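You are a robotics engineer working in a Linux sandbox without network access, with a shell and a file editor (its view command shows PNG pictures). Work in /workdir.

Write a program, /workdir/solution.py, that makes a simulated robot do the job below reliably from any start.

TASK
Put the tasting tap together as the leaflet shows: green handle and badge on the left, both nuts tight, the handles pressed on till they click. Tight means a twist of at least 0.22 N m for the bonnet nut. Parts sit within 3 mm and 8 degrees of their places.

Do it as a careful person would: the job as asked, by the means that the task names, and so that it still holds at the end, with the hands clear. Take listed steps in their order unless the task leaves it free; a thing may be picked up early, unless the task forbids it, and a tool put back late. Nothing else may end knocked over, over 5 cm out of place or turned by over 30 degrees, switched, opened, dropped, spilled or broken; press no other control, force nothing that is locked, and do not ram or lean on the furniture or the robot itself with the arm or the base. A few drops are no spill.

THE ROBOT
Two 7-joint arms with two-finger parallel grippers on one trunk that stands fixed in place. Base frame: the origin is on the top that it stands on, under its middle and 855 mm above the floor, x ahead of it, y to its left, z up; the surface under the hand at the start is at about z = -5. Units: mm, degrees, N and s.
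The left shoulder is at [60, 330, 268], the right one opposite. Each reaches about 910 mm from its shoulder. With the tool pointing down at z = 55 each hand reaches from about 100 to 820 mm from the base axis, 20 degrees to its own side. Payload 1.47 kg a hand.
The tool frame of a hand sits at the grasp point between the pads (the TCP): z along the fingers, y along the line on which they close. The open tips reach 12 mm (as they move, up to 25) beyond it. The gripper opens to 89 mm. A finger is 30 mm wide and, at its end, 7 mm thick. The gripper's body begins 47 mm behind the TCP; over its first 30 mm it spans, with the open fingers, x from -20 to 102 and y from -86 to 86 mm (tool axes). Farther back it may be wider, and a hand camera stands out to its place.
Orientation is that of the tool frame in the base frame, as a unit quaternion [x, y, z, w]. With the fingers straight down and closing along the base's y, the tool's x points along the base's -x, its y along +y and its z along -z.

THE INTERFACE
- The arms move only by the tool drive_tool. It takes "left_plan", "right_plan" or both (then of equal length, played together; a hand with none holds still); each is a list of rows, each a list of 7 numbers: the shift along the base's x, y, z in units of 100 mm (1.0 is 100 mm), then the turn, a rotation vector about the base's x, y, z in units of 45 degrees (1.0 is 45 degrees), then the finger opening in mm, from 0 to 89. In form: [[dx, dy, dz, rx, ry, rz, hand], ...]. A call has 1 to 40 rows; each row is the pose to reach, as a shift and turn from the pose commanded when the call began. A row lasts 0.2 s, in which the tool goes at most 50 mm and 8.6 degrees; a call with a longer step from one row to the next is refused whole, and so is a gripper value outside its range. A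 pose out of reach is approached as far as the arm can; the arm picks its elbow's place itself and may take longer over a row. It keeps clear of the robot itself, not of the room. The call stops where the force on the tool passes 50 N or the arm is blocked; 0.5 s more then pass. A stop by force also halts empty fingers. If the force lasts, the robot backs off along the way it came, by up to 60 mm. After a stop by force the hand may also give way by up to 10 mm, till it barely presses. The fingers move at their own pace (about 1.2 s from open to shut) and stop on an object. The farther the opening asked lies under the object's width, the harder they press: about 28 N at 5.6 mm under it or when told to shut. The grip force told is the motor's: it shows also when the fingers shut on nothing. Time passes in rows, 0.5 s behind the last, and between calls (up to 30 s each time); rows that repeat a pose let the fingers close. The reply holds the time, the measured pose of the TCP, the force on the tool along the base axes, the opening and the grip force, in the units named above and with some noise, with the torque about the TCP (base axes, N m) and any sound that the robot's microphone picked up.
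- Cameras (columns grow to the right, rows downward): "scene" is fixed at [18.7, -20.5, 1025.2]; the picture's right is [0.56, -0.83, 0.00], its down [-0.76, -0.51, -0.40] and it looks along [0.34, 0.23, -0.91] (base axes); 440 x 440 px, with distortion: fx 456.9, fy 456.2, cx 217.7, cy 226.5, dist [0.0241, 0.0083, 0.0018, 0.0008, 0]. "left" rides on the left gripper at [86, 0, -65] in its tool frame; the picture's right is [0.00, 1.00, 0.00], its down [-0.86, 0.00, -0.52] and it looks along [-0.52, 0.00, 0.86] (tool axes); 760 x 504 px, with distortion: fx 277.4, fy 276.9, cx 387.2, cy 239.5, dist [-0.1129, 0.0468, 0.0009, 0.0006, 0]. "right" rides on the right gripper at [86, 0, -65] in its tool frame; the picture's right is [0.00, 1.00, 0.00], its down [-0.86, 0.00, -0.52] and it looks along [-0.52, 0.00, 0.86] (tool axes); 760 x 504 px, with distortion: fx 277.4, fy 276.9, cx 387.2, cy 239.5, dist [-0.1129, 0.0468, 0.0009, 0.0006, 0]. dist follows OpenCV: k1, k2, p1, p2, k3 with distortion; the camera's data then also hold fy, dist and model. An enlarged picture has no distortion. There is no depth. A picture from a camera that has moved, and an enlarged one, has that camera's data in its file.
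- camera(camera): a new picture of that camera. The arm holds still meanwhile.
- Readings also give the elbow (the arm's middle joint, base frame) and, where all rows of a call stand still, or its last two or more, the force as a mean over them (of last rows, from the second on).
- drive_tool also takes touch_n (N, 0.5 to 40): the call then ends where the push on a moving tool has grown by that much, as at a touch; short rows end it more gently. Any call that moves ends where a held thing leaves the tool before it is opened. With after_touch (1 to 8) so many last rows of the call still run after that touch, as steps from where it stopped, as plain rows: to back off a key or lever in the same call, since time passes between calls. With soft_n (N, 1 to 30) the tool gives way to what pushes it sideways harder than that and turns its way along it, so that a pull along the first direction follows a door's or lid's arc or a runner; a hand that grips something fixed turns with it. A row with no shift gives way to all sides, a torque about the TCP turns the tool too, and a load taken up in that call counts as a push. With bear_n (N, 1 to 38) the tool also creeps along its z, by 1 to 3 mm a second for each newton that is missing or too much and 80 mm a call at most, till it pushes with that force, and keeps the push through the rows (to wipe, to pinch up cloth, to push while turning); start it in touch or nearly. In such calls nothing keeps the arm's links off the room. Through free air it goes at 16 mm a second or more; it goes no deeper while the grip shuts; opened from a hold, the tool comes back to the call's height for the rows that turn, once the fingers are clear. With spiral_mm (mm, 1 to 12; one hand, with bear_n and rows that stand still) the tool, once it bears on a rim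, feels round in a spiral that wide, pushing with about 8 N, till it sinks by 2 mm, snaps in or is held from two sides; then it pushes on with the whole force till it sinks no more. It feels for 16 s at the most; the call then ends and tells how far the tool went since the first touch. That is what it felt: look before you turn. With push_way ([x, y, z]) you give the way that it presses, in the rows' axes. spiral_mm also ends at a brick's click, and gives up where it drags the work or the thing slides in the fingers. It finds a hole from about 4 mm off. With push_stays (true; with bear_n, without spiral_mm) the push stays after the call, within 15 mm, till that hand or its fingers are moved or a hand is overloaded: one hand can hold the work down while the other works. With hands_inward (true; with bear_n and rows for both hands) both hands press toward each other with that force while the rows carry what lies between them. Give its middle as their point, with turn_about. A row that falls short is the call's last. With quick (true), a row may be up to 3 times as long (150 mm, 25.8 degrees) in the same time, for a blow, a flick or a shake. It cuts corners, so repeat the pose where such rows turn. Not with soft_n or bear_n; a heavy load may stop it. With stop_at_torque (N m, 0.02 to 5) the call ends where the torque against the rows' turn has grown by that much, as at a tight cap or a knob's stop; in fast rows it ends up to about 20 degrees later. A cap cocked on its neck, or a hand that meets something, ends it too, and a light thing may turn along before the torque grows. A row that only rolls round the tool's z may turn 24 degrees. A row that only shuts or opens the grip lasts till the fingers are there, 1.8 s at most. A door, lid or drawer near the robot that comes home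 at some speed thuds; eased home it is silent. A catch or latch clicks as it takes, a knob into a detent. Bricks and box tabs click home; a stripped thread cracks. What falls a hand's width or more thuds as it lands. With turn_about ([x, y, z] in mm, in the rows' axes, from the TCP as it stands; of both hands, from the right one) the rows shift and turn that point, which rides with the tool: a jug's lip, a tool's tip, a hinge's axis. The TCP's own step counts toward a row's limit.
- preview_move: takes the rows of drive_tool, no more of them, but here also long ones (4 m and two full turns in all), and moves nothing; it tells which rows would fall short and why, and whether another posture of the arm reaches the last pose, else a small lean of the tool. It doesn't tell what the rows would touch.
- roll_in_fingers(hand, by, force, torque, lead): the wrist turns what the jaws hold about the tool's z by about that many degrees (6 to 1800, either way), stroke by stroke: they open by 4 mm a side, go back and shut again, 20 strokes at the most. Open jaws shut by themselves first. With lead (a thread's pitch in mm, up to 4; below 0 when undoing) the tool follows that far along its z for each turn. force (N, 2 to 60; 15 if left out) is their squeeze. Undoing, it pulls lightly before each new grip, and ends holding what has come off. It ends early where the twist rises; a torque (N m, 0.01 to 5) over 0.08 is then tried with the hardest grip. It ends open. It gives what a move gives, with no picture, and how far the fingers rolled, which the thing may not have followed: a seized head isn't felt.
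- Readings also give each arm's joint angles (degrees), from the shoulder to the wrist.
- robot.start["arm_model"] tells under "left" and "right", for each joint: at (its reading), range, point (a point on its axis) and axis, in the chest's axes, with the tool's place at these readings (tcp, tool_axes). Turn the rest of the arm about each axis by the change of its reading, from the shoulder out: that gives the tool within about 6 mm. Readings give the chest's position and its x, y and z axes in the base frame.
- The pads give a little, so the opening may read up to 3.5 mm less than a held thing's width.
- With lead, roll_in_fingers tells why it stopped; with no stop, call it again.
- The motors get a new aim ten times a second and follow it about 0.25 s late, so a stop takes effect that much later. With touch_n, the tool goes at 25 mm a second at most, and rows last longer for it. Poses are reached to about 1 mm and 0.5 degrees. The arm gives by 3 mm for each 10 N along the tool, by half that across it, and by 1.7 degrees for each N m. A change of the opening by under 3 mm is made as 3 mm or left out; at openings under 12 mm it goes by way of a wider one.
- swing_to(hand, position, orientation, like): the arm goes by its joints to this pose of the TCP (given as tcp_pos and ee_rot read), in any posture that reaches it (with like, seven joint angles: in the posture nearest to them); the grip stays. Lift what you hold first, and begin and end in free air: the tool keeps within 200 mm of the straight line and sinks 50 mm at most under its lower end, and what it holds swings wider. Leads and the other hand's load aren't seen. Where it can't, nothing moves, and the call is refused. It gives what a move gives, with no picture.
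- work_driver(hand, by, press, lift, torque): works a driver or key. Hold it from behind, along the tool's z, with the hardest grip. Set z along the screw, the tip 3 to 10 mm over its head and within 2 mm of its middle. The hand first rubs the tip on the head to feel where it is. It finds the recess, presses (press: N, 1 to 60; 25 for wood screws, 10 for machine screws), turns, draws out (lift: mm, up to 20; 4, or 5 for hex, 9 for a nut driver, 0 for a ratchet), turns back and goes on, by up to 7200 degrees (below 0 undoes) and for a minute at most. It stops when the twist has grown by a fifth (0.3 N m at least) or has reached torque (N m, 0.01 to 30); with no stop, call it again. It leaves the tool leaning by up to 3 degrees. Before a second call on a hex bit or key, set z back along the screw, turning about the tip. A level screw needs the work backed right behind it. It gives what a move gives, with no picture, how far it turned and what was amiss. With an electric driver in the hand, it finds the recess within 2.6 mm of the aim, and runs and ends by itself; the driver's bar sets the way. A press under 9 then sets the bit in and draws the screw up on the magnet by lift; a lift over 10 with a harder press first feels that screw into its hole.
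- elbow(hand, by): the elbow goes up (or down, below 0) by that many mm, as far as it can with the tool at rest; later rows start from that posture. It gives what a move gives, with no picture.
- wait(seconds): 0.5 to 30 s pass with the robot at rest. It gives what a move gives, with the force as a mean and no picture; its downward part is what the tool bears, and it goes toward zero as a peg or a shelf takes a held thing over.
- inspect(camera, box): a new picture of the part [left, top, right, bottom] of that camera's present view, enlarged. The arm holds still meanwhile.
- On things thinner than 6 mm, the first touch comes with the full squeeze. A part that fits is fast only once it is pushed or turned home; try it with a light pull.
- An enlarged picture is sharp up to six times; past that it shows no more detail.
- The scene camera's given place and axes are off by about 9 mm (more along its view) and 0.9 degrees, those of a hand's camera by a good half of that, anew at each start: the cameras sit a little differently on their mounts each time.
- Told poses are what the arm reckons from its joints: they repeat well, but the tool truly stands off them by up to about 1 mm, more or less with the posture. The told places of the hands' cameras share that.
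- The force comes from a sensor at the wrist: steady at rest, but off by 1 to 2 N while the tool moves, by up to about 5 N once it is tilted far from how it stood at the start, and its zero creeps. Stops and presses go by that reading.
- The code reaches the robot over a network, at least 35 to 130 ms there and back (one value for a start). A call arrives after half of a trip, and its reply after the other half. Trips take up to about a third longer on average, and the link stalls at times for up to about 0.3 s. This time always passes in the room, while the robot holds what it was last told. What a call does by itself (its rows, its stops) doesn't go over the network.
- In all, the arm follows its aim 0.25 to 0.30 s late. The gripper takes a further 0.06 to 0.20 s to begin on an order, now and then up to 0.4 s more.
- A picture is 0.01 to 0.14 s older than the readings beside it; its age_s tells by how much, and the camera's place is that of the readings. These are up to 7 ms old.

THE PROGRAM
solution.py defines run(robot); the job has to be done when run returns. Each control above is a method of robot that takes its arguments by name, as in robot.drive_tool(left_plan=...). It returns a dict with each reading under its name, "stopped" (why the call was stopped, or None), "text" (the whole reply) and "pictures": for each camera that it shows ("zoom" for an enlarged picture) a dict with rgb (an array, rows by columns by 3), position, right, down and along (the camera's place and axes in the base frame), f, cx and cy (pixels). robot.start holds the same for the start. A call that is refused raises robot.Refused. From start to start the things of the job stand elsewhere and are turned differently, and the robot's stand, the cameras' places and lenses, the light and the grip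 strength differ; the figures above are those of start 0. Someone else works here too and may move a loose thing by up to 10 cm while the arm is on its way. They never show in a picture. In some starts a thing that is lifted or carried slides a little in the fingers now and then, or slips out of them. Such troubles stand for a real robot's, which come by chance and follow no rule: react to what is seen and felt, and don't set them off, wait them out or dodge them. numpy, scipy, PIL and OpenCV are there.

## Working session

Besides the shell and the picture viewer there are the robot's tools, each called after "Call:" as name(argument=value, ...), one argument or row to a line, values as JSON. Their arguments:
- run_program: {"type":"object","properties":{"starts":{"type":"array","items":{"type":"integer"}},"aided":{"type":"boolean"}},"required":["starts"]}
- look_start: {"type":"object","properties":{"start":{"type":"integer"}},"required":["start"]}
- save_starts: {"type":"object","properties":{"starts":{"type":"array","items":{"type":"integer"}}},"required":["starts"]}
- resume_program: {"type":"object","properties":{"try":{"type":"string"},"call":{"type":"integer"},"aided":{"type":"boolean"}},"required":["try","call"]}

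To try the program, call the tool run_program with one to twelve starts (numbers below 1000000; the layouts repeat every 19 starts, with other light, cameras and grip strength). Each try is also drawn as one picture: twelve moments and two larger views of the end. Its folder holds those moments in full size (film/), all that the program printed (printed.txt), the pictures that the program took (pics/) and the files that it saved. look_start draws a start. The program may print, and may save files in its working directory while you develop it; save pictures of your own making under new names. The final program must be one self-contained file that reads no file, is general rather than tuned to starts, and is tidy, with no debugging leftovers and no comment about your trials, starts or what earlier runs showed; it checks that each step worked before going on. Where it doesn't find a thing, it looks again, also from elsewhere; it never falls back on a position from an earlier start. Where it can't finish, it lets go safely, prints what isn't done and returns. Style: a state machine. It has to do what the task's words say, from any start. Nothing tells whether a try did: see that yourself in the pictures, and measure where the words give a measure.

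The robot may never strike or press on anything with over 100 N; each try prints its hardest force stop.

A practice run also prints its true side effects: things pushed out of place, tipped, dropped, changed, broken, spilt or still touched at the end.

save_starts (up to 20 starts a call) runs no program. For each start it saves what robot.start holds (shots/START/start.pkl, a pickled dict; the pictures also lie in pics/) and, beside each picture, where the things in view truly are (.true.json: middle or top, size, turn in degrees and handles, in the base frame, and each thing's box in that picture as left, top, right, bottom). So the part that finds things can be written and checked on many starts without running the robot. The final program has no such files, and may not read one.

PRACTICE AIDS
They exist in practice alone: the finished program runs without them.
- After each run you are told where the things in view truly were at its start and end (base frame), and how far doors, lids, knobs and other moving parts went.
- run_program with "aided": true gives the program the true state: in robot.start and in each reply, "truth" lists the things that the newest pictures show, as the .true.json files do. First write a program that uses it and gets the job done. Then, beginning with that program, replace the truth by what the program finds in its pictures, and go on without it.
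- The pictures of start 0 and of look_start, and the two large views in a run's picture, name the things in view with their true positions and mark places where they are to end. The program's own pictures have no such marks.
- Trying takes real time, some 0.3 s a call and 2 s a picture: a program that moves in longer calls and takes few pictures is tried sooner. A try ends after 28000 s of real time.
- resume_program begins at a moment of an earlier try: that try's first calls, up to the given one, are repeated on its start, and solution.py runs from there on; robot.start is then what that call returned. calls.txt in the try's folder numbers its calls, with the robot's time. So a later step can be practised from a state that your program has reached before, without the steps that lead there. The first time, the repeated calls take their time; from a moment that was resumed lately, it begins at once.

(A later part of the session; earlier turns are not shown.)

```bash
cd /workdir && cat src/p4_plan.py src/p5_find.py
```

```text
# ---------------------------------------------------------------- planning

# The bench's bay round the board, in the tower's frame: bench top, board, tower base, tray, the board's rail,
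# side frame, the leaning leaflet in three steps, the back frame, and the strip where the drinks are kept.
FAR = 3000
BAY = np.array([((-FAR, -FAR, -FAR), (FAR, FAR, -9)), ((*BOARD[0], -FAR), (*BOARD[1], 0)), ((*BASE[0], 0), (*BASE[1], 12)),
                ((-98, -89, 0), (-13, 89, 24)), ((140, -340, 0), (FAR, 340, 26)), ((-135, 390, 0), (FAR, FAR, FAR)),
                ((165, -FAR, 0), (FAR, FAR, 90)), ((205, -FAR, 0), (FAR, FAR, 180)), ((255, -FAR, 0), (FAR, FAR, 270)),
                ((315, -FAR, 0), (FAR, FAR, FAR)), ((-10, -FAR, -9), (FAR, -430, 270)), ((-125, -FAR, -9), (FAR, -485, 165))], float)
TOWER = np.concatenate([rod((58, 0, 20), (58, 0, 150), 27), rod((58, -72, 163), (58, 72, 163), 29),
                        rod((58, -30, 194), (58, 30, 194), 12)] + [moved(tap, np.r_[
                            rod((0, 0, 150), (0, 0, 168), 15), rod((10, 0, 163), (62, 0, 163), 13),
                            rod((-5, 0, 143), (-20, 0, 116), 7)]) for tap in TAPS.values()])
MAST = np.r_[rod((35, 0, 20), (35, 0, 90), 65), rod((35, 0, 150), (35, 0, 800), 25)]


def box_gap(points, low, high):
    out = np.maximum(low - points, points - high)
    return np.linalg.norm(np.maximum(out, 0), axis=-1) + np.minimum(out.max(-1), 0)


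def ball_gap(some, others):
    """Least distance between a set of balls (on the last axis but one) and other balls."""
    apart = np.linalg.norm(some[..., :, None, :3] - others[..., None, :, :3], axis=-1)
    return (apart - some[..., :, None, 3] - others[..., None, :, 3]).min((-1, -2))


class Planner:
    """Finds postures and ways for one arm that keep clear of the bay, of the robot and of the given balls."""

    def __init__(self, arm, other, balls):
        self.arm, self.chain, self.to_tower = arm, arm.chain, inv(arm.tower)
        self.balls = np.concatenate([balls, moved(arm.tower, TOWER), MAST,
                                     other.chain.links(other.q[None])[0], moved(other.tool, HAND_BALLS)])
        self.column = rod(self.chain.points[0] * [1, 1, 0], self.chain.points[0], 45)

    def bay_gap(self, points):
        points = points @ self.to_tower[:3, :3].T + place(self.to_tower)
        return np.min([box_gap(points, low, high) for low, high in BAY], 0)

    def hand_gaps(self, tools, width):
        """Least distance of the fingers' ends from the bay, and any other least distance of the hand."""
        blocks = fingers(width) + HAND
        dots = np.concatenate([block.dots(16 if block.high[2] > 0 else 40) for block in blocks])
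        bay = self.bay_gap(apply(tools, dots))
        near = np.linalg.norm(self.balls[:, :3] - along(tools, -70)[:, None], axis=2).min(0) < 190 + self.balls[:, 3]
        centres, radii = apply(inv(tools), self.balls[near, :3]), self.balls[near, 3]
        gaps = [(box_gap(centres, block.low, block.high) - radii).min(1, initial=60) for block in blocks]
        return bay[:, dots[:, 2] > 0].min(1), np.min(gaps + [bay[:, dots[:, 2] <= 0].min(1)], 0)

    def arm_gap(self, q):
        links = self.chain.links(q)
        hand = np.concatenate([links[:, -5:], moved(self.chain.forward(q)[0], HAND_BALLS * [1, 1, 1, 0.7])], 1)
        return np.min([(self.bay_gap(links[:, 3:, :3]) - links[:, 3:, 3]).min(1), ball_gap(links[:, 3:], self.balls),
                       ball_gap(hand, self.column), ball_gap(hand, links[:, :4])], 0)

    def rate(self, paths, widths):
        """Rates paths of tool poses. Gives each posture's cost, infinite if it won't do, and its joints at the path's start."""
        cost = np.where(angle(paths[:, -1, :3, 2], -UP) < 100, 0.0, np.inf)
        for k in range(paths.shape[1] - 1, -1, -1):
            for width in widths:
                live = np.flatnonzero(np.isfinite(cost))
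                if len(live):
                    tips, rest = self.hand_gaps(paths[live, k], width)
                    cost[live] = np.maximum(cost[live], np.where((tips > 0.4) & (rest > 1), 8 / (np.abs(rest) + 2), np.inf))
        live = np.flatnonzero(np.isfinite(cost))
        ends = self.chain.postures(paths[live if len(live) else [0], -1])
        total, joints = np.full((len(paths), ends.shape[1]), np.inf), np.zeros((len(paths),) + ends.shape[1:])
        which, posture = np.nonzero(self.chain.slack(ends[:len(live)]) > 0)
        if len(which):
            q, slack, gap = ends[which, posture], np.inf, np.inf
            for k in range(paths.shape[1] - 1, -1, -1):
                q = self.chain.follow(q, paths[live[which], k])
                slack = np.minimum(slack, self.chain.slack(q))
                if k in (0, paths.shape[1] - 1):
                    gap = np.minimum(gap, self.arm_gap(np.nan_to_num(q)))
            rating = cost[live[which]] + 30 / (np.abs(gap) + 5) + 5 / (np.abs(slack) + 3) + np.abs(q[:, 2]) / 150 + 1.5 * flipped(q)
            total[live[which], posture] = np.where((slack > 0) & (gap > 8), rating, np.inf)
            joints[live[which], posture] = np.nan_to_num(q)
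        return total, joints

    def choices(self, paths, widths, penalty=0.0):
        """(cost, index of the path, joints at its start) of all that will do, the best first."""
        cost, joints = self.rate(paths, widths)
        cost = cost + np.reshape(penalty, (-1, 1))
        order = zip(*np.unravel_index(np.argsort(cost, axis=None), cost.shape))
        return [(cost[i, j], i, joints[i, j]) for i, j in order if np.isfinite(cost[i, j])]

    def climb(self, q, width):
        """Postures along a straight rise from q, as far as that is free."""
        tool, ladder = self.chain.forward(q[None])[0], [q]
        for rise in np.arange(30, 470 - tool[0, 2, 3], 30):
            q = self.chain.follow(ladder[-1][None], shift(z=rise) @ tool)
            if self.chain.slack(q)[0] < -1e-9 or self.arm_gap(q)[0] < 4 or self.hand_gaps(shift(z=rise) @ tool, width)[1][0] < -1:
                break
            ladder.append(q[0])
        return ladder

    def free(self, q0, q1, width, load):
        """Whether the straight way in joint space is clear."""
        q = np.linspace(q0, q1, 3 + int(np.abs((q1 - q0) * [1, 1, 1, 1, 1, 1, 0.4]).max() / 4))
        tools = self.chain.forward(q)[0]
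        gaps = [*self.hand_gaps(tools, width), self.arm_gap(q)]
        if load is not None:
            balls = moved(tools, load)
            gaps += [ball_gap(balls, self.balls), (self.bay_gap(balls[..., :3]) - balls[..., 3]).min(1)]
        out = np.linspace(0, len(q) - 1, len(q))
        return all((gap >= np.minimum(15, np.minimum(gap[0] + 2 * out, gap[-1] + 2 * out[::-1]) - 2)).all() for gap in gaps)

    def route(self, q0, q1, width, load=None):
        """Postures to swing through between a rise from q0 and a descent to q1, or None."""
        up, down = self.climb(q0, width), self.climb(q1, width)
        pairs = {(min(i, len(up) - 1), min(j, len(down) - 1)) for i, j in product((0, 1, 3, 5, 7, 9, 11, 14), repeat=2)}
        for i, j in sorted(pairs, key=sum):
            if self.free(up[i], down[j], width, load):
                return [up[i], down[j]]
        stops = np.array([self.arm.tower @ shift(x, self.arm.sign * y, z) @ turn(z=spin) @ turn(x=180)
                          for x, y, z, spin in product((-40, 70), (60, 200), (300, 410), (0, 90, 180, 270))])
        detours = sorted((q for _, _, q in self.choices(stops[:, None], [width])), key=lambda q: apart(q0, q) + apart(q, q1))
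        for q in detours[:40]:
            first = next((a for a in up[::-3] if self.free(a, q, width, load)), None)
            last = next((b for b in down[::-3] if first is not None and self.free(q, b, width, load)), None)
            if last is not None:
                return [first, q, last]
        return None

    def halves(self, q0, q1):
        """Splits a swing till each piece keeps near its chord."""
        start, middle, end = place(self.chain.forward(np.linspace(q0, q1, 3))[0])
        bulge = middle - (start + end) / 2
        if np.linalg.norm(bulge) < 90 and bulge[2] > -25:
            return [q1]
        return self.halves(q0, (q0 + q1) / 2) + self.halves((q0 + q1) / 2, q1)

    def travel(self, q, load=None):
        """Takes the arm to posture q. False, with nothing moved, if no way is found."""
        arm = self.arm
        if np.abs(q - arm.q).max() < 0.5:
            return True
        way = self.route(arm.q, q, max(arm.width, arm.opening), load)
        if way is None:
            return False
        top, goal = self.chain.forward(np.array([way[0], q]))[0]
        stopped = top[2, 3] > arm.tool[2, 3] + 10 and arm.lift(top[2, 3] - arm.tool[2, 3], 40)
        for a, b in zip(way, way[1:]):
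            for piece in self.halves(a, b):
                stopped = stopped or arm.swing(piece)
        stopped = stopped or (arm.aim[2, 3] > goal[2, 3] + 10 and arm.line(goal))
        if stopped or np.linalg.norm(place(arm.tool) - place(goal)) > 5:
            raise Trouble(f"the {arm.side} arm stopped on its way ({stopped})")
        return True

    def go(self, paths, width, penalty=0.0, load=None):
        """Takes the hand to the start of the best of some paths, and gives that path."""
        paths = np.array(paths)
        ranked = sorted(self.choices(paths, [width], penalty), key=lambda c: c[0] + apart(self.arm.q, c[2]))
        for _, index, q in ranked[:8]:
            if self.travel(q, load):
                return paths[index]
        raise Trouble(f"the {self.arm.side} arm finds no way")

    def back_off(self):
        """Lifts the hand off what it touches, as far as there is room."""
        self.arm.lift(np.clip(30 * (len(self.climb(self.arm.q, self.arm.width)) - 1), 15, 60), 10)


def apart(q0, q1):
    """Cost of the swing between two postures."""
    return np.abs(q1 - q0).max() / 200 + np.abs(q1 - q0)[:6].max() / 200


def levelled(pose):
    """The same axis and foot, turned about the axis till y lies level."""
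    z = pose[:3, 2]
    return shift(*place(pose)) @ turn(z=heading(z)) @ turn(y=angle(z, UP))


def way_down(tool, height=70.0):
    """Tool poses from above to a grasp, as steeply as the plane of the fingers allows."""
    y = tool[:3, 1]
    way = unit(UP - y[2] * y)
    return [shift(*(way * d)) @ tool for d in (height, height / 2, height / 5, 0)]


def way_in(seat, handling, grip):
    """Tool poses that take a part, held with grip, to where it rests on its seat."""
    marks = np.array(handling.way_in + [(0, 0, handling.proud)], float)
    marks = np.concatenate([spread(a, b, 30)[:-1] for a, b in zip(marks, marks[1:])] + [marks[-1:]])
    return [seat @ shift(*mark) @ grip for mark in marks]


@dataclass
class Transfer:
    """How to take a part and put it down: the grip in the part's frame at either end, and the postures to start from."""
    cost: float
    take_grip: np.ndarray
    take_q: np.ndarray
    put_grip: np.ndarray
    put_q: np.ndarray


def transfers(taker, putter, pose, seat, handling, opening):
    """Ways to move a part from pose to seat, the best first."""
    spins = len(handling.spins)
    grips = np.array([turn(z=spin) @ grip for grip, _ in handling.grips for spin in handling.spins])
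    costs = np.repeat([cost for _, cost in handling.grips], spins)
    costs = costs + np.where(angle((pose @ grips)[:, :3, 2], -UP) < 55, 0, np.inf)
    widths, found = [opening, handling.width], []
    some = np.flatnonzero(np.isfinite(costs))
    if not len(some):
        return found
    takes = [(c, some[i], q) for c, i, q in taker.choices(np.array([way_down(pose @ g) for g in grips[some]]), widths, costs[some])]
    for family in list(dict.fromkeys(i // spins for _, i, _ in takes)):
        mine = [take for take in takes if take[1] // spins == family]
        if found and mine[0][0] > min(t.cost for t in found):
            break
        kin = grips[family * spins:(family + 1) * spins]
        puts = putter.choices(np.array([way_in(seat, handling, g) for g in kin]), [handling.width + 14])
        for flip in (False, True):
            pairs = product([t for t in mine if flipped(t[2]) == flip][:25], [p for p in puts if flipped(p[2]) == flip][:25])
            options = [Transfer(a + b + apart(taker.arm.q, qa) + apart(qa, qb), grips[i], qa, kin[j], qb)
                       for (a, i, qa), (b, j, qb) in pairs]
            found += sorted(options, key=lambda t: t.cost)[:12:3]
    return sorted(found, key=lambda t: t.cost)


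# ---------------------------------------------------------------- finding things

def within(points, corners, margin=0.0):
    low, high = corners
    return ((points[..., :2] > np.subtract(low, margin)) & (points[..., :2] < np.add(high, margin))).all(-1)


def find_board(views):
    """The tower's rough pose from where the blue board shows, and how well that fits, from 0 to 1."""
    pitch, blue = 4.0, []
    for view in views:
        colours, seen, points = view.from_above(EYE, (-60, -760), (860, 860), 4, pitch)
        blue.append(tint(colours, "blue") * seen)
    blue = np.mean(blue, 0).astype(np.float32)
    spots = np.stack(np.meshgrid(np.arange(-300, 301, pitch), np.arange(-420, 421, pitch)), -1)
    fits = []
    for yaw in np.arange(-40, 40.1, 1.0):
        local = spots @ turn(z=yaw)[:2, :2]
        board = within(local, BOARD) & (local[..., 0] < RAIL) & ~within(local, BASE)
        pattern = np.where(board, 1.0, -1.5 * within(local, BOARD, 40)) / board.sum()
        _, score, _, (i, j) = cv2.minMaxLoc(cv2.matchTemplate(blue, pattern.astype(np.float32), cv2.TM_CCORR))
        fits.append((shift(*points[j + spots.shape[0] // 2, i + spots.shape[1] // 2]) @ turn(z=yaw), score))
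    return max(fits, key=lambda fit: fit[1])


class Calibration:
    """Finds the tower and how a camera sits on its hand, from looks at both collars from several sides."""
    BETWEEN = shift(-30, 0, COLLAR_Z)
    TOPS = np.array([(0, -57.5, 16), (0, 57.5, 16)])
    SIGMA = np.array([3, 3, 7, 0.4, 0.4, 0.4, 15, 15, 8, 0.02, 0.02, 3])

    def __init__(self, arm):
        self.arm, self.rough, self.looks, self.error = arm, arm.tower, [], np.inf

    def poses(self, x):
        mount, tower = twist((x * self.SIGMA).reshape(2, 6))
        return mount, self.rough @ tower

    def misfit(self, x):
        mount, tower = self.poses(x)
        misses = np.array([np.cross(apply(inv(camera @ mount) @ tower @ self.BETWEEN, self.TOPS), rays) for camera, rays in self.looks])
        return np.r_[misses.mean(1), 2 * (misses[:, 0] - misses[:, 1])].ravel()

    def look(self):
        arm = self.arm
        guess = arm.tower @ self.BETWEEN
        view = arm.zoom(apply(guess, COLLARS.extent), 15 if self.looks else 35)
        fit = Fitter(view, COLLARS, guess, (9, 9, 6, 0.7, 0.5, 2)).fit()
        if fit.good:
            self.looks.append((view.told, unit(apply(inv(view.pose) @ fit.pose, self.TOPS))))
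            x = least_squares(lambda x: np.r_[self.misfit(x) / 0.4, x], np.zeros(12)).x
            arm.mount, arm.tower = self.poses(x)
            self.error = np.abs(self.misfit(x)).max()


@dataclass(eq=False)
class Part:
    """A loose part, and by how much it may differ from this pose."""
    shape: Shape
    pose: np.ndarray
    sigma: tuple = (3, 3, 2.5, 8, 8, 8)

    @property
    def middle(self):
        return along(self.pose, self.shape.middle)


def ground(points):
    """Height of the bench, the board, the tower's base or the tray under points of the tower's frame."""
    return np.max([np.where(within(points, (low[:2], high[:2])), high[2], -FAR) for low, high in BAY[:4]], 0)


class Search:
    """Looks for loose parts: colours in one view suggest where they are, enlarged pictures confirm it."""
    IN_HOLDER = (2.5, 2.5, 0.3, 0.4, 0.4, 1.5)

    def __init__(self, arm, view, known):
        self.arm, self.view = arm, view
        self.spots = np.stack(np.meshgrid(np.arange(-280.0, 200, 4), np.arange(-480.0, 420, 4), 0.0), -1).reshape(-1, 3)
        self.spots[:, 2] = ground(self.spots)
        self.spots = self.spots[view.shows(apply(arm.tower, self.spots))]
        self.open = np.ones(view.rgb.shape[:2], np.float32)
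        self.explain(known)

    def explain(self, balls):
        """Leaves out what these balls cover."""
        radii = self.view.picture["f"] * balls[:, 3] / np.linalg.norm(balls[:, :3] - self.view.eye, axis=1)
        for uv, radius in zip(self.view.project(balls[:, :3]), radii):
            cv2.circle(self.open, np.clip(uv, -9999, 9999).astype(int).tolist(), int(radius + 1), 0, -1)

    def mask(self, shape):
        """Where the shape's colour shows. Shades of grey tell something only against the blue board."""
        mask = tint(self.view.rgb, shape.colour) * self.open
        if shape.colour in GREYS:
            blue = within(self.spots, BOARD, -6) & ~within(self.spots, BASE, 6) & (self.spots[:, 0] < RAIL)
            board = np.zeros_like(mask)
            u, v = self.view.project(apply(self.arm.tower, self.spots[blue])).astype(int).T
            board[v, u] = 1
            mask *= cv2.morphologyEx(board, cv2.MORPH_CLOSE, np.ones((13, 13)))
        return cv2.GaussianBlur(mask, (0, 0), 1.5 * self.view.picture["f"] / self.view.eye[2])

    def guesses(self, shape):
        """Parts that the colours suggest: in the holders first, then resting anywhere in any way they can."""
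        view, tower, mask = self.view, self.arm.tower, self.mask(shape)
        found = [Part(shape, tower @ shift(*spot), self.IN_HOLDER) for spot in HOLDERS.get(shape, ())]
        found = [part for part in found if view.shows([part.middle])[0]
                 and view.sample(mask, view.project(apply(part.pose[None], shape.core))).mean() > 0.1]
        near, voted = cv2.dilate(mask, np.ones((9, 9))), []
        for tilt, height, headings in shape.rests:
            spots = self.spots + [0, 0, height]
            uv = np.clip(view.project(apply(tower, spots)), 0, view.size - 1).astype(int)
            spots = spots[near[uv[:, 1], uv[:, 0]] > 0.45]
            spots = spots[::1 + len(spots) * len(headings) // 30000]
            turns = np.array([turn(z=a) @ turn(y=tilt) @ shift(z=-shape.middle) for a in headings])
            poses = (tower @ twist(np.c_[spots, 0 * spots])[:, None] @ turns).reshape(-1, 4, 4) if len(spots) else tower[None]
            votes = view.sample(mask, view.project(apply(poses, shape.core))).mean(1)
            for _ in range(6):
                best = poses[votes.argmax()]
                if votes.max() > 0.4:
                    voted.append((votes.max(), Part(shape, best)))
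                same = np.linalg.norm(along(poses, shape.middle) - along(best, shape.middle), axis=1) < 30
                votes[same & (angle(poses[:, :3, 2], best[:3, 2]) < 60)] = 0
        return found + [part for _, part in sorted(voted, key=lambda vote: -vote[0])]

    def parts(self, shape, count):
        """Up to count parts of this shape."""
        guesses, found = self.guesses(shape), []
        while guesses and len(found) < count:
            rivals = [part for part in guesses if np.linalg.norm(np.cross(part.middle - guesses[0].middle,
                                                                          unit(part.middle - self.view.eye))) < 20]
            view = self.arm.zoom(np.concatenate([apply(part.pose, shape.extent) for part in rivals]), 12)
            fits = []
            for part in rivals:
                fits.append((Fitter(view, shape, part.pose, part.sigma).fit(), part.sigma))
                if fits[-1][0].good and part.sigma == self.IN_HOLDER:
                    break
            fit, sigma = max(fits, key=lambda f: f[0].score)
            guesses = [part for part in guesses if part not in rivals]
            if fit.good:
                found.append(Part(shape, fit.pose, sigma))
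                self.explain(moved(fit.pose, shape.balls))
                guesses = self.guesses(shape) if len(found) < count else []
        return found
```

```bash
cd /workdir && cat src/p6_job.py; cat dev/shim.py dev/ev.py dev/lg.sh build.sh
```

```text
# ---------------------------------------------------------------- the job

class State(Enum):
    SURVEY = auto()
    CALIBRATE = auto()
    FIND = auto()
    APPROACH = auto()
    GRASP = auto()
    CARRY = auto()
    INSERT = auto()
    CHECK = auto()
    TIGHTEN = auto()
    PRESS = auto()
    SET_DOWN = auto()
    RECOVER = auto()
    FINISH = auto()
    DONE = auto()


class Job:
    """The state machine. Each state is a method that returns the next state; any trouble leads to RECOVER."""
    TRIES = 8

    def __init__(self, robot):
        self.robot = robot
        self.arms = {side: Arm(robot, side) for side in ("right", "left")}
        self.arm = self.arms["right"]       # the arm at work
        self.todo, self.done, self.loose = leaflet(), [], []
        self.calibrated = []
        self.part = self.grip = None        # the part in work, and the tool's pose in its frame
        self.holding = False
        self.begin_step()

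    def begin_step(self):
        self.troubles, self.offered, self.fastened = 0, False, False

    def run(self):
        state = State.SURVEY
        while state is not State.DONE:
            try:
                state = getattr(self, state.name.lower())()
            except (Trouble, self.robot.Refused) as trouble:
                print(f"{state.name}: {trouble}")
                self.troubles += 1
                state = State.RECOVER if self.troubles <= self.TRIES + 2 else State.FINISH

    # What the states share

    @property
    def step(self):
        return self.todo[0]

    def other(self, arm):
        return self.arms["left" if arm.side == "right" else "right"]

    def assembly(self, arm, but=None):
        """Balls that cover what sits on the tower, but for that on one tap."""
        return np.concatenate([moved(arm.tower @ step.seat, step.shape.balls) for step in self.done if but is None or step.tap != but]
                              + [moved(arm.tower @ TAPS[side] @ shift(z=COLLAR_Z), COLLAR.balls) for side in TAPS if side != but])

    def planner(self, part=None, tap=None):
        """A planner for the arm at work that avoids everything but the given part and what is on the given tap."""
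        holders = moved(self.arm.tower, HOLDER_BALLS)
        if part is not None and angle(part.pose[:3, 2], UP) < 10:
            holders = holders[np.linalg.norm(holders[:, :2] - part.pose[:2, 3], axis=1) > 6]
        loose = [moved(other.pose, other.shape.balls) for other in self.loose if other is not part]
        return Planner(self.arm, self.other(self.arm), np.concatenate([holders, self.assembly(self.arm, tap), *loose]))

    def lookouts(self):
        """Tool poses from which the arm at work sees its half of the board. It parks at the first."""
        sign = self.arm.sign
        return [self.arm.tower @ shift(x, sign * y - 15, 400) @ turn(z=sign * spin) @ turn(x=180)
                for x, y, spin in ((20, 265, 90), (-40, 110, 165), (30, 200, 10))]

    def park(self):
        if np.linalg.norm(step_between(self.arm.tool, self.lookouts()[0])) > 25:
            self.planner().go([self.lookouts()[:1]], self.arm.opening)

    def use(self, arm):
        if arm is not self.arm:
            self.park()
            self.arm = arm

    def measure_grip(self):
        """Finds how the part sits in the fingers."""
        arm, shape = self.arm, self.step.shape
        for sigma in ((1.5, 0.5, 2, 1.5, 3, 1.5), (5, 1, 6, 4, 15, 4)) if arm.width > 3 else ():
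            fit = arm.measure(shape, arm.tool @ inv(self.grip), sigma, arm.tool @ shift(z=18))
            if fit.good:
                self.grip = inv(fit.pose) @ arm.tool
                return
        raise Trouble(f"the {self.step.name} isn't seen in the fingers")

    def measure_seat(self):
        """The seat's pose, as the camera sees it from where the hand is."""
        seat = self.arm.tower @ self.step.seat
        if self.step.landmark is not None:
            shape, height = self.step.landmark
            fit = self.arm.measure(shape, seat @ shift(z=height), (0.8, 0.8, 0.15, 0, 0, 0))
            if fit.edges > 0.5 and np.linalg.norm(place(fit.pose) - along(seat, height)) < 2.5:
                return fit.pose @ shift(z=-height)
        return seat

    def let_go(self, way_out):
        self.arm.grip(min(self.arm.width + 14, 89))
        self.holding = False
        for pose in way_out:
            self.arm.line(pose, 15)

    # The states

    def survey(self):
        """Finds the board, and takes both hands to its ends."""
        views = [View(self.robot.camera(camera="scene")["pictures"]["scene"])] + [arm.camera() for arm in self.arms.values()]
        tower, score = find_board(views)
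        if score < 0.15:
            self.arm.line(shift(x=-20) @ self.arm.aim @ turn(z=10))
            raise Trouble("the work board isn't seen")
        for self.arm in self.arms.values():
            self.arm.tower, self.arm.opening = tower, 40.0
            beyond = max(self.arm.sign * (inv(tower) @ self.arm.tool)[1, 3] - 240, 0)
            self.arm.line(shift(*(-self.arm.sign * beyond * tower[:3, 1])) @ self.arm.aim)
            self.park()
        tower, _ = find_board(views[1:] + [arm.camera() for arm in self.arms.values()])
        for arm in self.arms.values():
            arm.tower = tower
        return State.CALIBRATE

    def calibrate(self):
        """Measures the tower and the camera's mount, with one arm after the other."""
        self.use(next(arm for arm in self.arms.values() if arm not in self.calibrated))
        arm, calibration = self.arm, Calibration(self.arm)
        for spin, roll, pitch in ((170, 0, 0), (100, -35, 0), (10, -10, -25), (60, 20, -10), (140, -10, -30), (50, -20, 20), (90, 0, 0)):
            poses = [[arm.tower @ shift(-30, 0, 192) @ turn(arm.sign * roll * share, pitch * share) @ turn(z=arm.sign * spin + more)
                      @ turn(x=180) @ shift(z=-95)] for share in (1, 0.7, 0.4, 0) for more in (0, -15, 15)]
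            self.planner().go(poses, arm.opening, np.repeat([0, 2, 4, 6], 3))
            calibration.look()
            if len(calibration.looks) >= 5 and calibration.error < 2:
                self.calibrated.append(arm)
                return State.FIND if len(self.calibrated) == 2 else State.CALIBRATE
        raise Trouble(f"the {arm.side} camera doesn't see the taps well")

    def find(self):
        """Looks for all loose parts, from one lookout after the other till the wanted one is among them."""
        first = self.arms["left" if self.step.shape in (GRID, LEVER, RING) else "right"]
        shapes = [step.shape for step in self.todo]
        for index, arm in product(range(3), (first, self.other(first))):
            self.use(arm)
            self.planner().go([[self.lookouts()[index]]], arm.opening)
            half = apply(arm.tower, list(product((-200, 160), (arm.sign * 90, arm.sign * 430), [0])))
            search = Search(arm, arm.camera() if index else arm.zoom(half, 5), np.r_[moved(arm.tower, TOWER), self.assembly(arm)])
            self.loose = [part for shape in sorted(dict.fromkeys(shapes), key=lambda shape: PLAINNESS.index(shape.colour))
                          for part in search.parts(shape, shapes.count(shape))]
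            if any(part.shape is self.step.shape for part in self.loose):
                return State.APPROACH
        raise Trouble(f"the {self.step.name} isn't found")

    def approach(self):
        """Chooses a part and a grip that also suits the seat, and takes the open hand over it."""
        step, arm, options = self.step, self.arm, []
        for room, part in product((20, 9), [part for part in self.loose if part.shape is step.shape]):
            if not options or options[0][0].cost > 6:
                opening = step.handling.width + room
                ways = transfers(self.planner(part), self.planner(part, step.tap), part.pose, arm.tower @ step.seat, step.handling, opening)
                options = sorted(options + [(way, part, opening) for way in ways], key=lambda option: option[0].cost)
        for way, part, opening in options[:12]:
            planner = self.planner(part)
            if planner.route(way.take_q, way.put_q, step.handling.width, moved(inv(way.take_grip), step.shape.balls)):
                arm.grip(opening)
                if planner.travel(way.take_q):
                    self.part, self.grip = part, way.take_grip
                    return State.GRASP
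        raise Trouble(f"the {step.name} is out of reach")

    def grasp(self):
        """Measures the part from close by, takes it and lifts it."""
        step, arm, part = self.step, self.arm, self.part
        fit = arm.measure(part.shape, part.pose, part.sigma)
        if not fit.good or np.linalg.norm(along(fit.pose, part.shape.middle) - part.middle) > 10:
            raise Trouble(f"the {step.name} is no longer where it was")
        above, near, _, hold = way_down(fit.pose @ self.grip)
        arm.line(near, 12)
        arm.line(hold, 3, touch=5)
        if np.linalg.norm(place(arm.tool) - place(hold)) > 3:
            raise Trouble(f"something is in the way of the {step.name}")
        arm.grip(step.handling.squeeze)
        if not 0.6 * step.handling.width < arm.width < step.handling.width + 3:
            self.let_go([above])
            raise Trouble(f"the fingers missed the {step.name}")
        self.holding, self.grip = True, inv(fit.pose) @ arm.tool
        self.loose.remove(part)
        if arm.lift(30, 6) or arm.line(above):
            raise Trouble(f"the {step.name} didn't come along")
        return State.CARRY

    def carry(self):
        """Takes the part to the start of its way in."""
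        step, arm, planner = self.step, self.arm, self.planner(tap=self.step.tap)
        self.measure_grip()
        seat, grips = arm.tower @ step.seat, [turn(z=spin) @ self.grip for spin in step.handling.put_spins]
        choices = planner.choices(np.array([way_in(seat, step.handling, grip) for grip in grips]), [arm.width + 14])
        self.offered = True
        for _, index, q in sorted(choices, key=lambda choice: choice[0] + apart(arm.q, choice[2]))[:12]:
            self.grip = grips[index]
            if self.planner().travel(q, moved(inv(self.grip), step.shape.balls)):
                return State.INSERT
        self.troubles += 1
        return State.SET_DOWN

    def insert(self):
        """Lines the part up with its seat by sight, feels it in and lets go."""
        step, arm, handling = self.step, self.arm, self.step.handling
        seat = self.measure_seat()
        self.measure_grip()
        *way, goal = way_in(seat, handling, self.grip)
        arm.line(way[0], 10)
        arm.sounds, idle, aside = "", arm.force, np.zeros(3)
        if len(handling.way_in) > 1 and arm.line(way[-1], 4, touch=5):
            raise Trouble(f"the {step.name} met something on its way in")
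        for _ in range(4):
            before = arm.tool[2, 3]
            arm.line(shift(*aside) @ shift(z=-1.5) @ goal, 2, touch=5)
            if arm.tool[2, 3] - goal[2, 3] < handling.enough or arm.tool[2, 3] > before - 0.5:
                break
            aside += 0.2 * (arm.force - idle) * [1, 1, 0]
        if arm.tool[2, 3] - goal[2, 3] > handling.enough and self.troubles and not handling.squeeze:
            arm.bear(10, spiral_mm=3)
        if arm.tool[2, 3] - goal[2, 3] > handling.enough:
            raise Trouble(f"the {step.name} doesn't go in")
        self.let_go([way[-1], way[0]] if len(handling.way_in) > 1 else way[:1])
        return State.CHECK

    def check(self):
        """Looks whether the part is on its seat, if need be from other sides too."""
        step, arm = self.step, self.arm
        seat = arm.tower @ step.seat @ shift(z=0 if self.fastened else step.handling.proud)
        for spin in (None, 170, 90):
            if spin is not None:
                over = arm.tower @ shift(step.seat[0, 3], step.seat[1, 3], max(step.seat[2, 3] + 150, 310))
                self.planner().go([[over @ turn(z=arm.sign * spin + more) @ turn(x=180)] for more in (0, -20, 20)], arm.opening)
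            fit = arm.measure(step.shown, seat, (2, 2, 1.5, 2, 2, 2))
            off = np.linalg.norm(along(fit.pose, step.shown.middle) - along(seat, step.shown.middle))
            if fit.good and off < 3 and angle(fit.pose[:3, 2], UP) < 8:
                break
        else:
            self.offered = self.fastened = False
            raise Trouble(f"the {step.name} isn't on its seat")
        if step.handling.proud and not self.fastened:
            return State.TIGHTEN if step.shape is NUT else State.PRESS
        self.done.append(self.todo.pop(0))
        self.begin_step()
        return State.FIND if self.todo else State.FINISH

    def tighten(self):
        """Screws the nut down till the wrist feels the torque."""
        arm = self.arm
        arm.grip(52)
        nut = arm.tower @ self.step.seat @ shift(z=self.step.handling.proud)
        above, *_, hold = self.planner(tap=self.step.tap).go(
            [[nut @ turn(z=spin + roll) @ shift(z=z) @ turn(x=180) for z, roll in ((95, 0), (28, -65), (28, 65), (28, 0))]
             for spin in ALL_ROUND], arm.opening)
        fit = arm.measure(NUT, nut, (1, 1, 1, 0, 0, 0))
        if not fit.good or arm.line(fit.pose @ inv(nut) @ hold, 5, touch=6):
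            raise Trouble(f"the fingers don't get round the {self.step.name}")
        for _ in range(2):
            stopped = arm.read(self.robot.roll_in_fingers(hand=arm.side, by=1260, force=15, torque=NUT_TORQUE, lead=THREAD_PITCH))
            if stopped:
                break
        arm.aim, arm.opening = arm.tool, arm.width
        arm.lift(above[2, 3] - arm.tool[2, 3])
        if "torque asked for" not in str(stopped):
            raise Trouble(f"the {self.step.name} didn't come tight ({stopped})")
        self.fastened = True
        return State.CHECK

    def press(self):
        """Presses the handle down with the shut fingers, harder and harder till it clicks."""
        arm = self.arm
        top = arm.tower @ self.step.seat @ shift(z=85 + fingertip(0))
        arm.lift(40)
        above, touch = self.planner(tap=self.step.tap).go(
            [[top @ turn(z=spin) @ shift(z=z) @ turn(x=180) for z in (30, -5)] for spin in ALL_ROUND], arm.opening)
        arm.grip(0)
        arm.line(touch, 2, touch=4)
        for force in (22, 30, 38):
            arm.bear(force)
            if "snap" in arm.sounds or "click" in arm.sounds:
                self.fastened = True
                break
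        arm.lift(50)
        arm.aim = arm.tool
        arm.grip(40)
        if not self.fastened:
            raise Trouble(f"the {self.step.name} didn't click")
        return State.CHECK

    def set_down(self):
        """Puts the part down, the way it lay, where the board has most room."""
        arm, planner, shape = self.arm, self.planner(), self.step.shape
        spots = apply(arm.tower, list(product(range(-110, 81, 20), arm.sign * np.arange(150, 291, 20), [0])))
        spots = spots[np.argsort(-ball_gap(np.c_[spots, np.zeros(len(spots))][:, None], planner.balls))[:6]]
        lying = shift(*-self.part.middle) @ self.part.pose
        lying[2, 3] -= apply(lying, shape.extent)[:, 2].min()
        above, *_, down = planner.go([way_down(shift(*spot) @ turn(z=spin) @ lying @ self.grip) for spot in spots for spin in ALL_ROUND[::3]],
                                     arm.width + 14, load=moved(inv(self.grip), shape.balls))
        arm.line(shift(z=-3) @ down, 2.5, touch=4)
        self.let_go([above])
        return State.FIND if self.troubles < self.TRIES else State.FINISH

    def recover(self):
        """Backs off, and goes on from what the hand holds."""
        arm = self.arm
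        self.holding = self.holding and arm.width > self.step.handling.squeeze + 0.3 + 2 * (not self.step.handling.squeeze)
        arm.aim = arm.tool
        if len(self.calibrated) == 2:
            self.planner(self.part, self.step.tap).back_off()
        if self.holding:
            return State.SET_DOWN if self.troubles % 4 == 0 or self.troubles >= self.TRIES else State.CARRY
        arm.grip(40)
        if self.troubles >= self.TRIES:
            return State.FINISH
        if len(self.calibrated) < 2:
            self.calibrated = []
            return State.SURVEY
        return State.CHECK if self.offered else State.FIND

    def finish(self):
        """Takes the hands clear and tells what is left."""
        try:
            self.park()
        except (Trouble, self.robot.Refused) as trouble:
            print(f"FINISH: {trouble}")
        print("Not done: " + ", ".join(step.name for step in self.todo) if self.todo else "The tap is assembled.")
        return State.DONE


def run(robot):
    Job(robot).run()


# ================= DEV SHIM
import pickle, time, traceback
np.set_printoptions(precision=1, suppress=True, linewidth=220)
class _D: pass
D = _D(); D.n = 0; D.t = 0.0; D.events = []; D.truth = []; D.job = None; D.f = None
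def log(*a):
    if D.f is None: D.f = open('log.txt', 'w')
    print(f'[{D.n} {D.t:.0f}s]', *a, file=D.f, flush=True)
def _name(sh):
    for k, v in globals().items():
        if v is sh: return k
        if k in ('HANDLES', 'BADGES'):
            for c, s in v.items():
                if s is sh: return k[:-1] + '_' + c
    return '?'
def _rel(m, arm=None):
    r = inv((arm or D.job.arm).tower) @ m
    return f'({r[0,3]:.1f},{r[1,3]:.1f},{r[2,3]:.1f} tilt {angle(r[:3,2],UP):.1f}@{heading(r[:3,2]):.0f} x@{heading(r[:3,0]):.0f})'
class _Proxy:
    def __init__(s, r): s._r = r; s.start = r.start; s.Refused = r.Refused
    def __getattr__(s, k):
        f = getattr(s._r, k)
        def g(**kw):
            try: o = f(**kw)
            except s.Refused as e:
                log('REFUSED', k, str(e)[:300]); raise
            D.n += 1; D.t = o.get('time_s', D.t)
            for p in (o.get('pictures') or {}).values(): p['n'] = D.n; p['side'] = kw.get('camera')
            if o.get('truth') and o.get('pictures'): D.truth = o['truth']; D.events.append(('truth', D.n, o['truth']))
            if 'left_tcp_pos' in o:
                h = kw.get('hand') or ('left' if 'left_plan' in kw else 'right'); a = D.job.arms[h]
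                m = twist([*o[h + '_tcp_pos'], *Rotation.from_quat(o[h + '_ee_rot']).as_rotvec(degrees=True)])
                extra = [l for l in o['text'].split('\n') if not l.startswith(('left', 'right', 'chest', 'time', 'truth')) and l.strip()]
                opts = {x: y for x, y in kw.items() if x not in ('left_plan', 'right_plan', 'hand', 'position', 'orientation', 'like')}
                log('   ', k[:5], h[0], _rel(m @ turn(x=180), a), 'q', np.rint(o[h + '_joint angles']).astype(int), 'F', np.array(o[h + '_ft_force']), 'w', o[h + '_width'], opts or '',
                    ('dq %.0f' % np.abs(np.array(kw['like']) - o[h + '_joint angles']).max()) if 'like' in kw else '', ' | '.join(extra)[:400])
            return o
        return g
_fit = Fitter.fit
def _logged_fit(self):
    r = _fit(self); v = self.view; guess = self.pose(np.zeros(6)); a = D.job.arms.get(v.picture.get('side'), D.job.arm)
    D.events.append(('fit', v.picture.get('n'), dict(shape=_name(self.shape), guess=guess, sigma=self.sigma, pivot=self.pivot, pose=r.pose, edges=r.edges, colour=r.colour, state=D.state,
        tool=v.tool, width=v.width, mount=inv(v.told) @ v.pose, tower=a.tower, side=a.side, cam={k: x for k, x in v.picture.items() if k != 'rgb'})))
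    log('  fit', _name(self.shape), _rel(r.pose, a), 'moved', place(inv(a.tower) @ r.pose) - place(inv(a.tower) @ guess), f'e{r.edges:.2f} c{r.colour:.2f} s{r.score:.2f}')
    return r
Fitter.fit = _logged_fit
def _wrap_state(name):
    f = getattr(Job, name)
    def g(self):
        D.state = name; c = time.process_time()
        log('STATE', name, self.todo[0].name if self.todo else '')
        try: return f(self)
        except Exception as e:
            log('TROUBLE', name, self.todo[0].name if self.todo else '', repr(e)); raise
        finally:
            if time.process_time() - c > 4: log('  cpu %.0f' % (time.process_time() - c))
    setattr(Job, name, g)
def _save():
    D.events.append(('end', D.n, {h: dict(mount=a.mount, tower=a.tower) for h, a in D.job.arms.items()}))
    pickle.dump(D.events, open('events.pkl', 'wb'))
def run(robot):
    for s in State:
        if hasattr(Job, s.name.lower()): _wrap_state(s.name.lower())
    D.events.append(('truth', 0, robot.start.get('truth'))); D.state = ''; t0 = time.time()
    D.job = Job(_Proxy(robot))
    try: D.job.run()
    except Exception:
        log(traceback.format_exc()); raise
    finally:
        for h, a in D.job.arms.items(): log(h, 'mount', step_between(EYE, a.mount).round(2).tolist(), 'tower', step_between(EYE, a.tower).round(2).tolist())
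        log('END real %.0f cpu %.0f' % (time.time() - t0, time.process_time())); _save()
exec(open('/workdir/dev/vt.py').read())
import os
def rundir(s): return s if isinstance(s,str) and '/' in s else f'/workdir/runs/{s}' if isinstance(s,str) else sorted(glob.glob(f'/workdir/runs/*_start{s}'))[-1]
def events(s): return pickle.load(open(rundir(s)+'/events.pkl','rb'))
def SH(n): return HANDLES[n[7:]] if n.startswith('HANDLE_') else BADGES[n[6:]] if n.startswith('BADGE_') else globals()[n]
def picfile(s,n):
    r=rundir(s); calls=[int(l.split()[0]) for l in open(r+'/calls.txt') if 'inspect' in l or 'camera' in l]
    return sorted(glob.glob(r+'/pics/*.png'),key=lambda f:int(os.path.basename(f).split('_')[0]))[3+calls.index(n)]
def eview(s,e,mount=None):
    d=e[2]; p=dict(d['cam']); p['rgb']=cv2.imread(picfile(s,e[1]))[...,::-1]
    return View(p,d['mount'] if mount is None else mount,d['tool'],d['width'])
def rel(T,m):
    r=inv(T)@m; return f'({r[0,3]:.1f},{r[1,3]:.1f},{r[2,3]:.1f} tilt {angle(r[:3,2],UP):.1f}@{heading(r[:3,2]):.0f})'
def showfits(s,ns,size=330,cols=5,refit=False):
    ims=[]
    for e in events(s):
        if e[0]=='fit' and (ns(e) if callable(ns) else e[1] in ns):
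            d=e[2]; v=eview(s,e); f=Fitter(v,SH(d['shape']),d['guess'],d['sigma'],d['pivot']).fit() if refit else Fit(d['pose'],d['edges'],d['colour'],0)
            ims.append(draw(v,[(SH(d['shape']),f.pose)],size,f"{e[1]} {d['state']} {d['shape']} e{f.edges:.2f} c{f.colour:.2f}"))
    mont('/tmp/a.png',ims,min(cols,len(ims)),1,False)
# lg.sh START [sed range]: compact log of the newest run of that start
f=$(ls -d /workdir/runs/*_start$1 | tail -1)/log.txt
sed -n "${2:-1,\$}p" $f | sed -E 's/head pan, tilt: \[[^]]*\]//; s/ q \[[^]]*\]//; s/ x@-?[0-9]+//; s/stopped: (the )?force on the tool changed by as much.*/TOUCH/; s/ +/ /g; s/tilt /t/; s/ [0-9]+s\]/]/; s/.touch_n.: /T/' | cut -c1-${3:-150}
#!/bin/sh
# build.sh            -> final program;  build.sh dbg [extra.py] -> with logging shim
cd /workdir
cat src/p*.py > solution.py
if [ "$1" = dbg ]; then cat dev/shim.py >> solution.py; [ -n "$2" ] && cat dev/$2 >> solution.py; fi
python -m py_compile solution.py && wc -l solution.py
```

```bash
cd /workdir && cat dev/vt.py dev/fake.py dev/fakeall.sh dev/ft.py dev/x_collect.py dev/sub.py; ls runs
```

```text
import sys,pickle,glob; sys.path[:0]=['/workdir/dev','/workdir']
from mont import mont
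from kin import layout
for f in sorted(glob.glob('/workdir/src/p*.py')): exec(compile(open(f).read(),f,'exec'))
np.set_printoptions(precision=2,suppress=True,linewidth=200)
def tower(s):
    T,yaw,_=layout(s); return shift(*T)@turn(z=yaw)
CAM=EYE.copy(); CAM[:3]=np.array([[0,1,0],[-.8557,0,-.5174],[-.5174,0,.8557],[86,0,-65]]).T
def oldview(run,n,w=89,m=np.zeros(6)):
    wide=View(pickle.load(open(f'/workdir/runs/{run}/{n[:-1] if n[-1]=="z" else n.split("_")[0]}.pkl','rb')))
    return View(pickle.load(open(f'/workdir/runs/{run}/{n}.pkl','rb')),twist(m),wide.told@inv(CAM),w)
def draw(v,items,size=380,text=''):
    im=(np.clip(v.rgb/np.percentile(v.rgb,99.5),0,1)**.7*255).astype(np.uint8); U=[]; D=[]
    for sh,pose in items:
        F=Fitter(v,sh,pose,np.ones(6)); P,uv,n,_=F.outline(np.zeros(6))
        if len(P)==0: U.append(v.project([place(pose)])); continue
        off,cl=F.nearest_edges(uv,n,2*F.grain); U.append(uv); D+=list(zip(uv,cl/(1+(off/F.grain)**4)))
    U=np.concatenate(U); c=(U.min(0)+U.max(0))/2; r=max((U.max(0)-U.min(0)).max()*.62,40); k=size/2/r
    M=np.array([[-k,0,size/2+k*c[0]],[0,-k,size/2+k*c[1]]]); im=cv2.warpAffine(im,M,(size,size),flags=cv2.INTER_CUBIC if k>1 else cv2.INTER_AREA)
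    for u,a in D: cv2.circle(im,tuple(np.rint((M@np.r_[u,1])*16).astype(int).tolist()),16,(0,255,255) if a>.5 else (255,0,255),-1,cv2.LINE_AA,4)
    cv2.putText(im,text,(3,14),0,.45,(255,255,0),1,cv2.LINE_AA)
    return im
"""Kinematic stand-in for the robot: tests the state machine and the planner without pictures. usage: fake.py starts"""
import os; os.environ['OMP_NUM_THREADS']='1'
exec(open('/workdir/dev/pt.py').read().split("def park(a)")[0])
exec(open('/workdir/dev/shim.py').read())
class Fake:
    class Refused(Exception): pass
    def __init__(s,n,P=None,T=None):
        s.start=pickle.load(open(f'/workdir/shots/{n}/start.pkl','rb')); s.T=tower(n) if T is None else T; s.P=P or truth_parts(n); s.t=0
        s.A={h:Arm(s,h) for h in('left','right')}; s.held={}
        for a in s.A.values(): setq(a,a.q)
    def reply(s,**k):
        o=dict(stopped=None,text='',time_s=s.t); o.update(k)
        for h,a in s.A.items():
            if h in s.held: p,g=s.held[h]; p[1]=a.tool@g
            o.update({h+'_tcp_pos':place(a.tool),h+'_ee_rot':Rotation.from_matrix(a.tool[:3,:3]).as_quat(),h+'_joint angles':a.q,h+'_ft_force':[0,0,0],h+'_width':a.width})
        return o
    def drive_tool(s,left_plan=None,right_plan=None,touch_n=None,bear_n=None,**k):
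        h='left' if left_plan else 'right'; a=s.A[h]; rows=np.array(left_plan or right_plan); assert len(rows)<=40; m0=a.tool
        d=np.diff(np.r_[np.zeros((1,7)),rows],axis=0); assert np.linalg.norm(d[:,:3],axis=1).max()<=.5 and np.linalg.norm(d[:,3:6],axis=1).max()*45<=8.6
        for r in rows:
            q=a.chain.follow(a.q[None],stepped(m0,r[:6]*[100,100,100,45,45,45]),rounds=5)[0]; s.t+=.2
            if np.isnan(q).any() or (a.chain.slack(q)<-4 and q[3]>45): print('   LIMIT',D.state,D.job.step.name,a.q); break
            setq(a,q)
        s.t+=.5; w=rows[-1,6]
        if h in s.held and w>a.width:
            p=s.held.pop(h)[0]; m=s.T@D.job.step.seat@shift(z=D.job.step.handling.proud)
            if np.linalg.norm(place(m)-place(p[1]))<4: p[1]=m
        if h not in s.held:
            for p in s.P:
                pw=next(t for t in leaflet() if t.shape is p[0]).handling.width
                if w<pw<a.width and ball_gap(np.r_[along(a.tool,20),0][None],moved(p[1],p[0].balls))<6: s.held[h]=p,inv(a.tool)@p[1]; w=pw; break
            a.width=w
        return s.reply(**({'heard':'snap'} if bear_n else {}))
    def swing_to(s,hand,position,orientation,like):
        a=s.A[hand]; s.t+=1+np.abs(like-a.q).max()/50; setq(a,np.array(like)); return s.reply()
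    def roll_in_fingers(s,hand,**k):
        p=min((p for p in s.P if p[0] is NUT),key=lambda p:np.linalg.norm(place(p[1])-place(s.A[hand].tool))); p[1][2,3]=s.T[2,3]+182; s.t+=100
        return s.reply(stopped='the twist at the wrist rose to the torque asked for')
    def camera(s,camera):
        p=dict(s.start['pictures'][camera])
        if camera in s.A: p.update(zip(('right','down','along','position'),(s.A[camera].tool@CAM)[:3].T))
        return dict(pictures={camera:p,'zoom':p})
    def inspect(s,camera,box): return s.camera(camera)
def truth_parts(n):
    if os.path.exists('/workdir/dev/poses.pkl'):
        P=[p for p in parts(n%19) if p[0] is not NUT and p[0] not in HANDLES.values()]
        P=[[a,tower(n)@inv(tower(n%19))@b] for a,b in P]
        return P+[[NUT if k=='NUT' else HANDLES[k[7:]],tower(n)@m] for k,m in pickle.load(open('/workdir/dev/poses.pkl','rb'))[n%19]]
    return parts(n)
def _fit(self):
    g=self.pose(np.zeros(6)); sh=LEVER if self.shape is STEM else self.shape
    c={COLLARS:[R.T@Calibration.BETWEEN],COLLAR:[R.T@t@shift(z=COLLAR_Z) for t in TAPS.values()],SLOT:[R.T@t for t in SLOTS.values()]}.get(sh) or [p[1] for p in R.P if p[0] is sh]
    m=min(c,key=lambda m:np.linalg.norm(place(m)-place(g))); m=m@turn(z=heading((inv(m)@g)[:3,0]))
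    seen=self.view.shows(apply(m,self.shape.extent)).mean()
    if seen<.35: print('   HIDDEN',D.state,D.job.step.name,_name(self.shape),round(seen,2))
    ok=float(np.linalg.norm(place(m)-place(g))<25); return Fit(m if ok else g,ok,ok,0)
def _init(self,view,shape,guess,sigma,pivot=None): self.view,self.shape,self.sigma,self.pivot,self.rest=view,shape,np.array(sigma,float),EYE,guess
Fitter.__init__=_init
find_board=lambda v:(R.T,.5)
Search.__init__=lambda s,arm,view,known:setattr(s,'arm',arm)
Search.parts=lambda s,shape,count:[Part(shape,p[1]) for p in R.P if p[0] is shape and (inv(R.T)@p[1])[1,3]*s.arm.sign>80 and p[1][2,3]<100]
_run=run
def one(n,**k):
    global R
    R=Fake(n,**k); os.makedirs(f'/tmp/fake/{n}',exist_ok=True); os.chdir(f'/tmp/fake/{n}'); print(n,end=': ',flush=True); _run(R); print('   robot %.0f s, cpu %.0f s, calls %d'%(R.t,time.process_time(),D.n),flush=True)
if __name__=='__main__': one(int(sys.argv[1]))
cd /workdir/dev; echo "$@" | tr ' ' '\n' | xargs -P2 -I{} sh -c 'python fake.py {} > /tmp/fake_{}.txt 2>&1'; for s in "$@"; do uniq /tmp/fake_$s.txt | tail -12 | cut -c1-200 | tr '\n' '|' | sed 's/   */ /g;s/The tap is assembled./OK/'; echo; done
exec(open('/workdir/dev/ev.py').read())
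import time
ims=[]
for s in map(int,sys.argv[1:]):
  for e in events(s):
    if e[0]=='snap' and e[2]['tag']=='over':
        v=eview(s,e); T=e[2]['tower']
        class A: tower=T; zoom=lambda p,m:v
        t=time.time(); S=Search(A,v,moved(T,TOWER)); shapes=[x.shape for x in leaflet()]
        for sh in sorted(dict.fromkeys(shapes),key=lambda s:PLAINNESS.index(s.colour)):
            g=S.guesses(sh); P=S.parts(sh,shapes.count(sh))
            if g: print(s,sh.colour,len(g),[rel(T,p.pose) for p in P],round(time.time()-t,1))
        ims.append(v.picture['rgb'][::-1,::-1].copy())
mont('/tmp/a.png',ims,2,1)
def _snap(arm, tag, pts, margin):
    v = arm.zoom(pts, margin)
    D.events.append(('snap', D.n, dict(tag=tag, tool=v.tool, width=v.width, mount=arm.mount, tower=arm.tower, side=arm.side, cam={k: x for k, x in v.picture.items() if k != 'rgb'})))
    return v
def _collect(self):
    self.park()
    for arm in self.arms.values():
        v = _snap(arm, 'over', apply(arm.tower, [(x, arm.sign * y, 0) for x in (-200, 160) for y in (50, 430)]), 5)
        for t in list(D.truth):
            p = apply(inv(arm.tower), [t['centre']])[0]
            if p[1] * arm.sign > 50 and t['name'] in ('tap handle', 'bonnet nut'): _snap(arm, t['name'], [t['centre']], 50)
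        S = Search(arm, v, np.r_[moved(arm.tower, TOWER), self.assembly(arm)]); shapes = [s.shape for s in leaflet()]
        for sh in sorted(dict.fromkeys(shapes), key=lambda s: PLAINNESS.index(s.colour)):
            if (sh in (GRID, LEVER, RING)) == (arm.sign > 0): S.parts(sh, shapes.count(sh))
    return State.DONE
Job.find = _collect
def sub(f,a,b,n=1):
    f=f if f.startswith('/') else '/workdir/src/'+f
    s=open(f).read(); assert s.count(a)>=1,('missing',f,a); assert n==0 or s.count(a)==n,('count',s.count(a),a); open(f,'w').write(s.replace(a,b))
002_start1
003_start0
004_start0
005_start0
006_start0
007_start2
007_start7
008_start7
009_start13
010_start13
011_start10
011_start4
011_start8
012_start4
013_start4
016_start0
016_start15
016_start9
017_start9
018_start9
019_start20
019_start21
019_start22
019_start26
019_start27
019_start29
019_start30
019_start31
019_start34
019_start37
020_start46
020_start51
```

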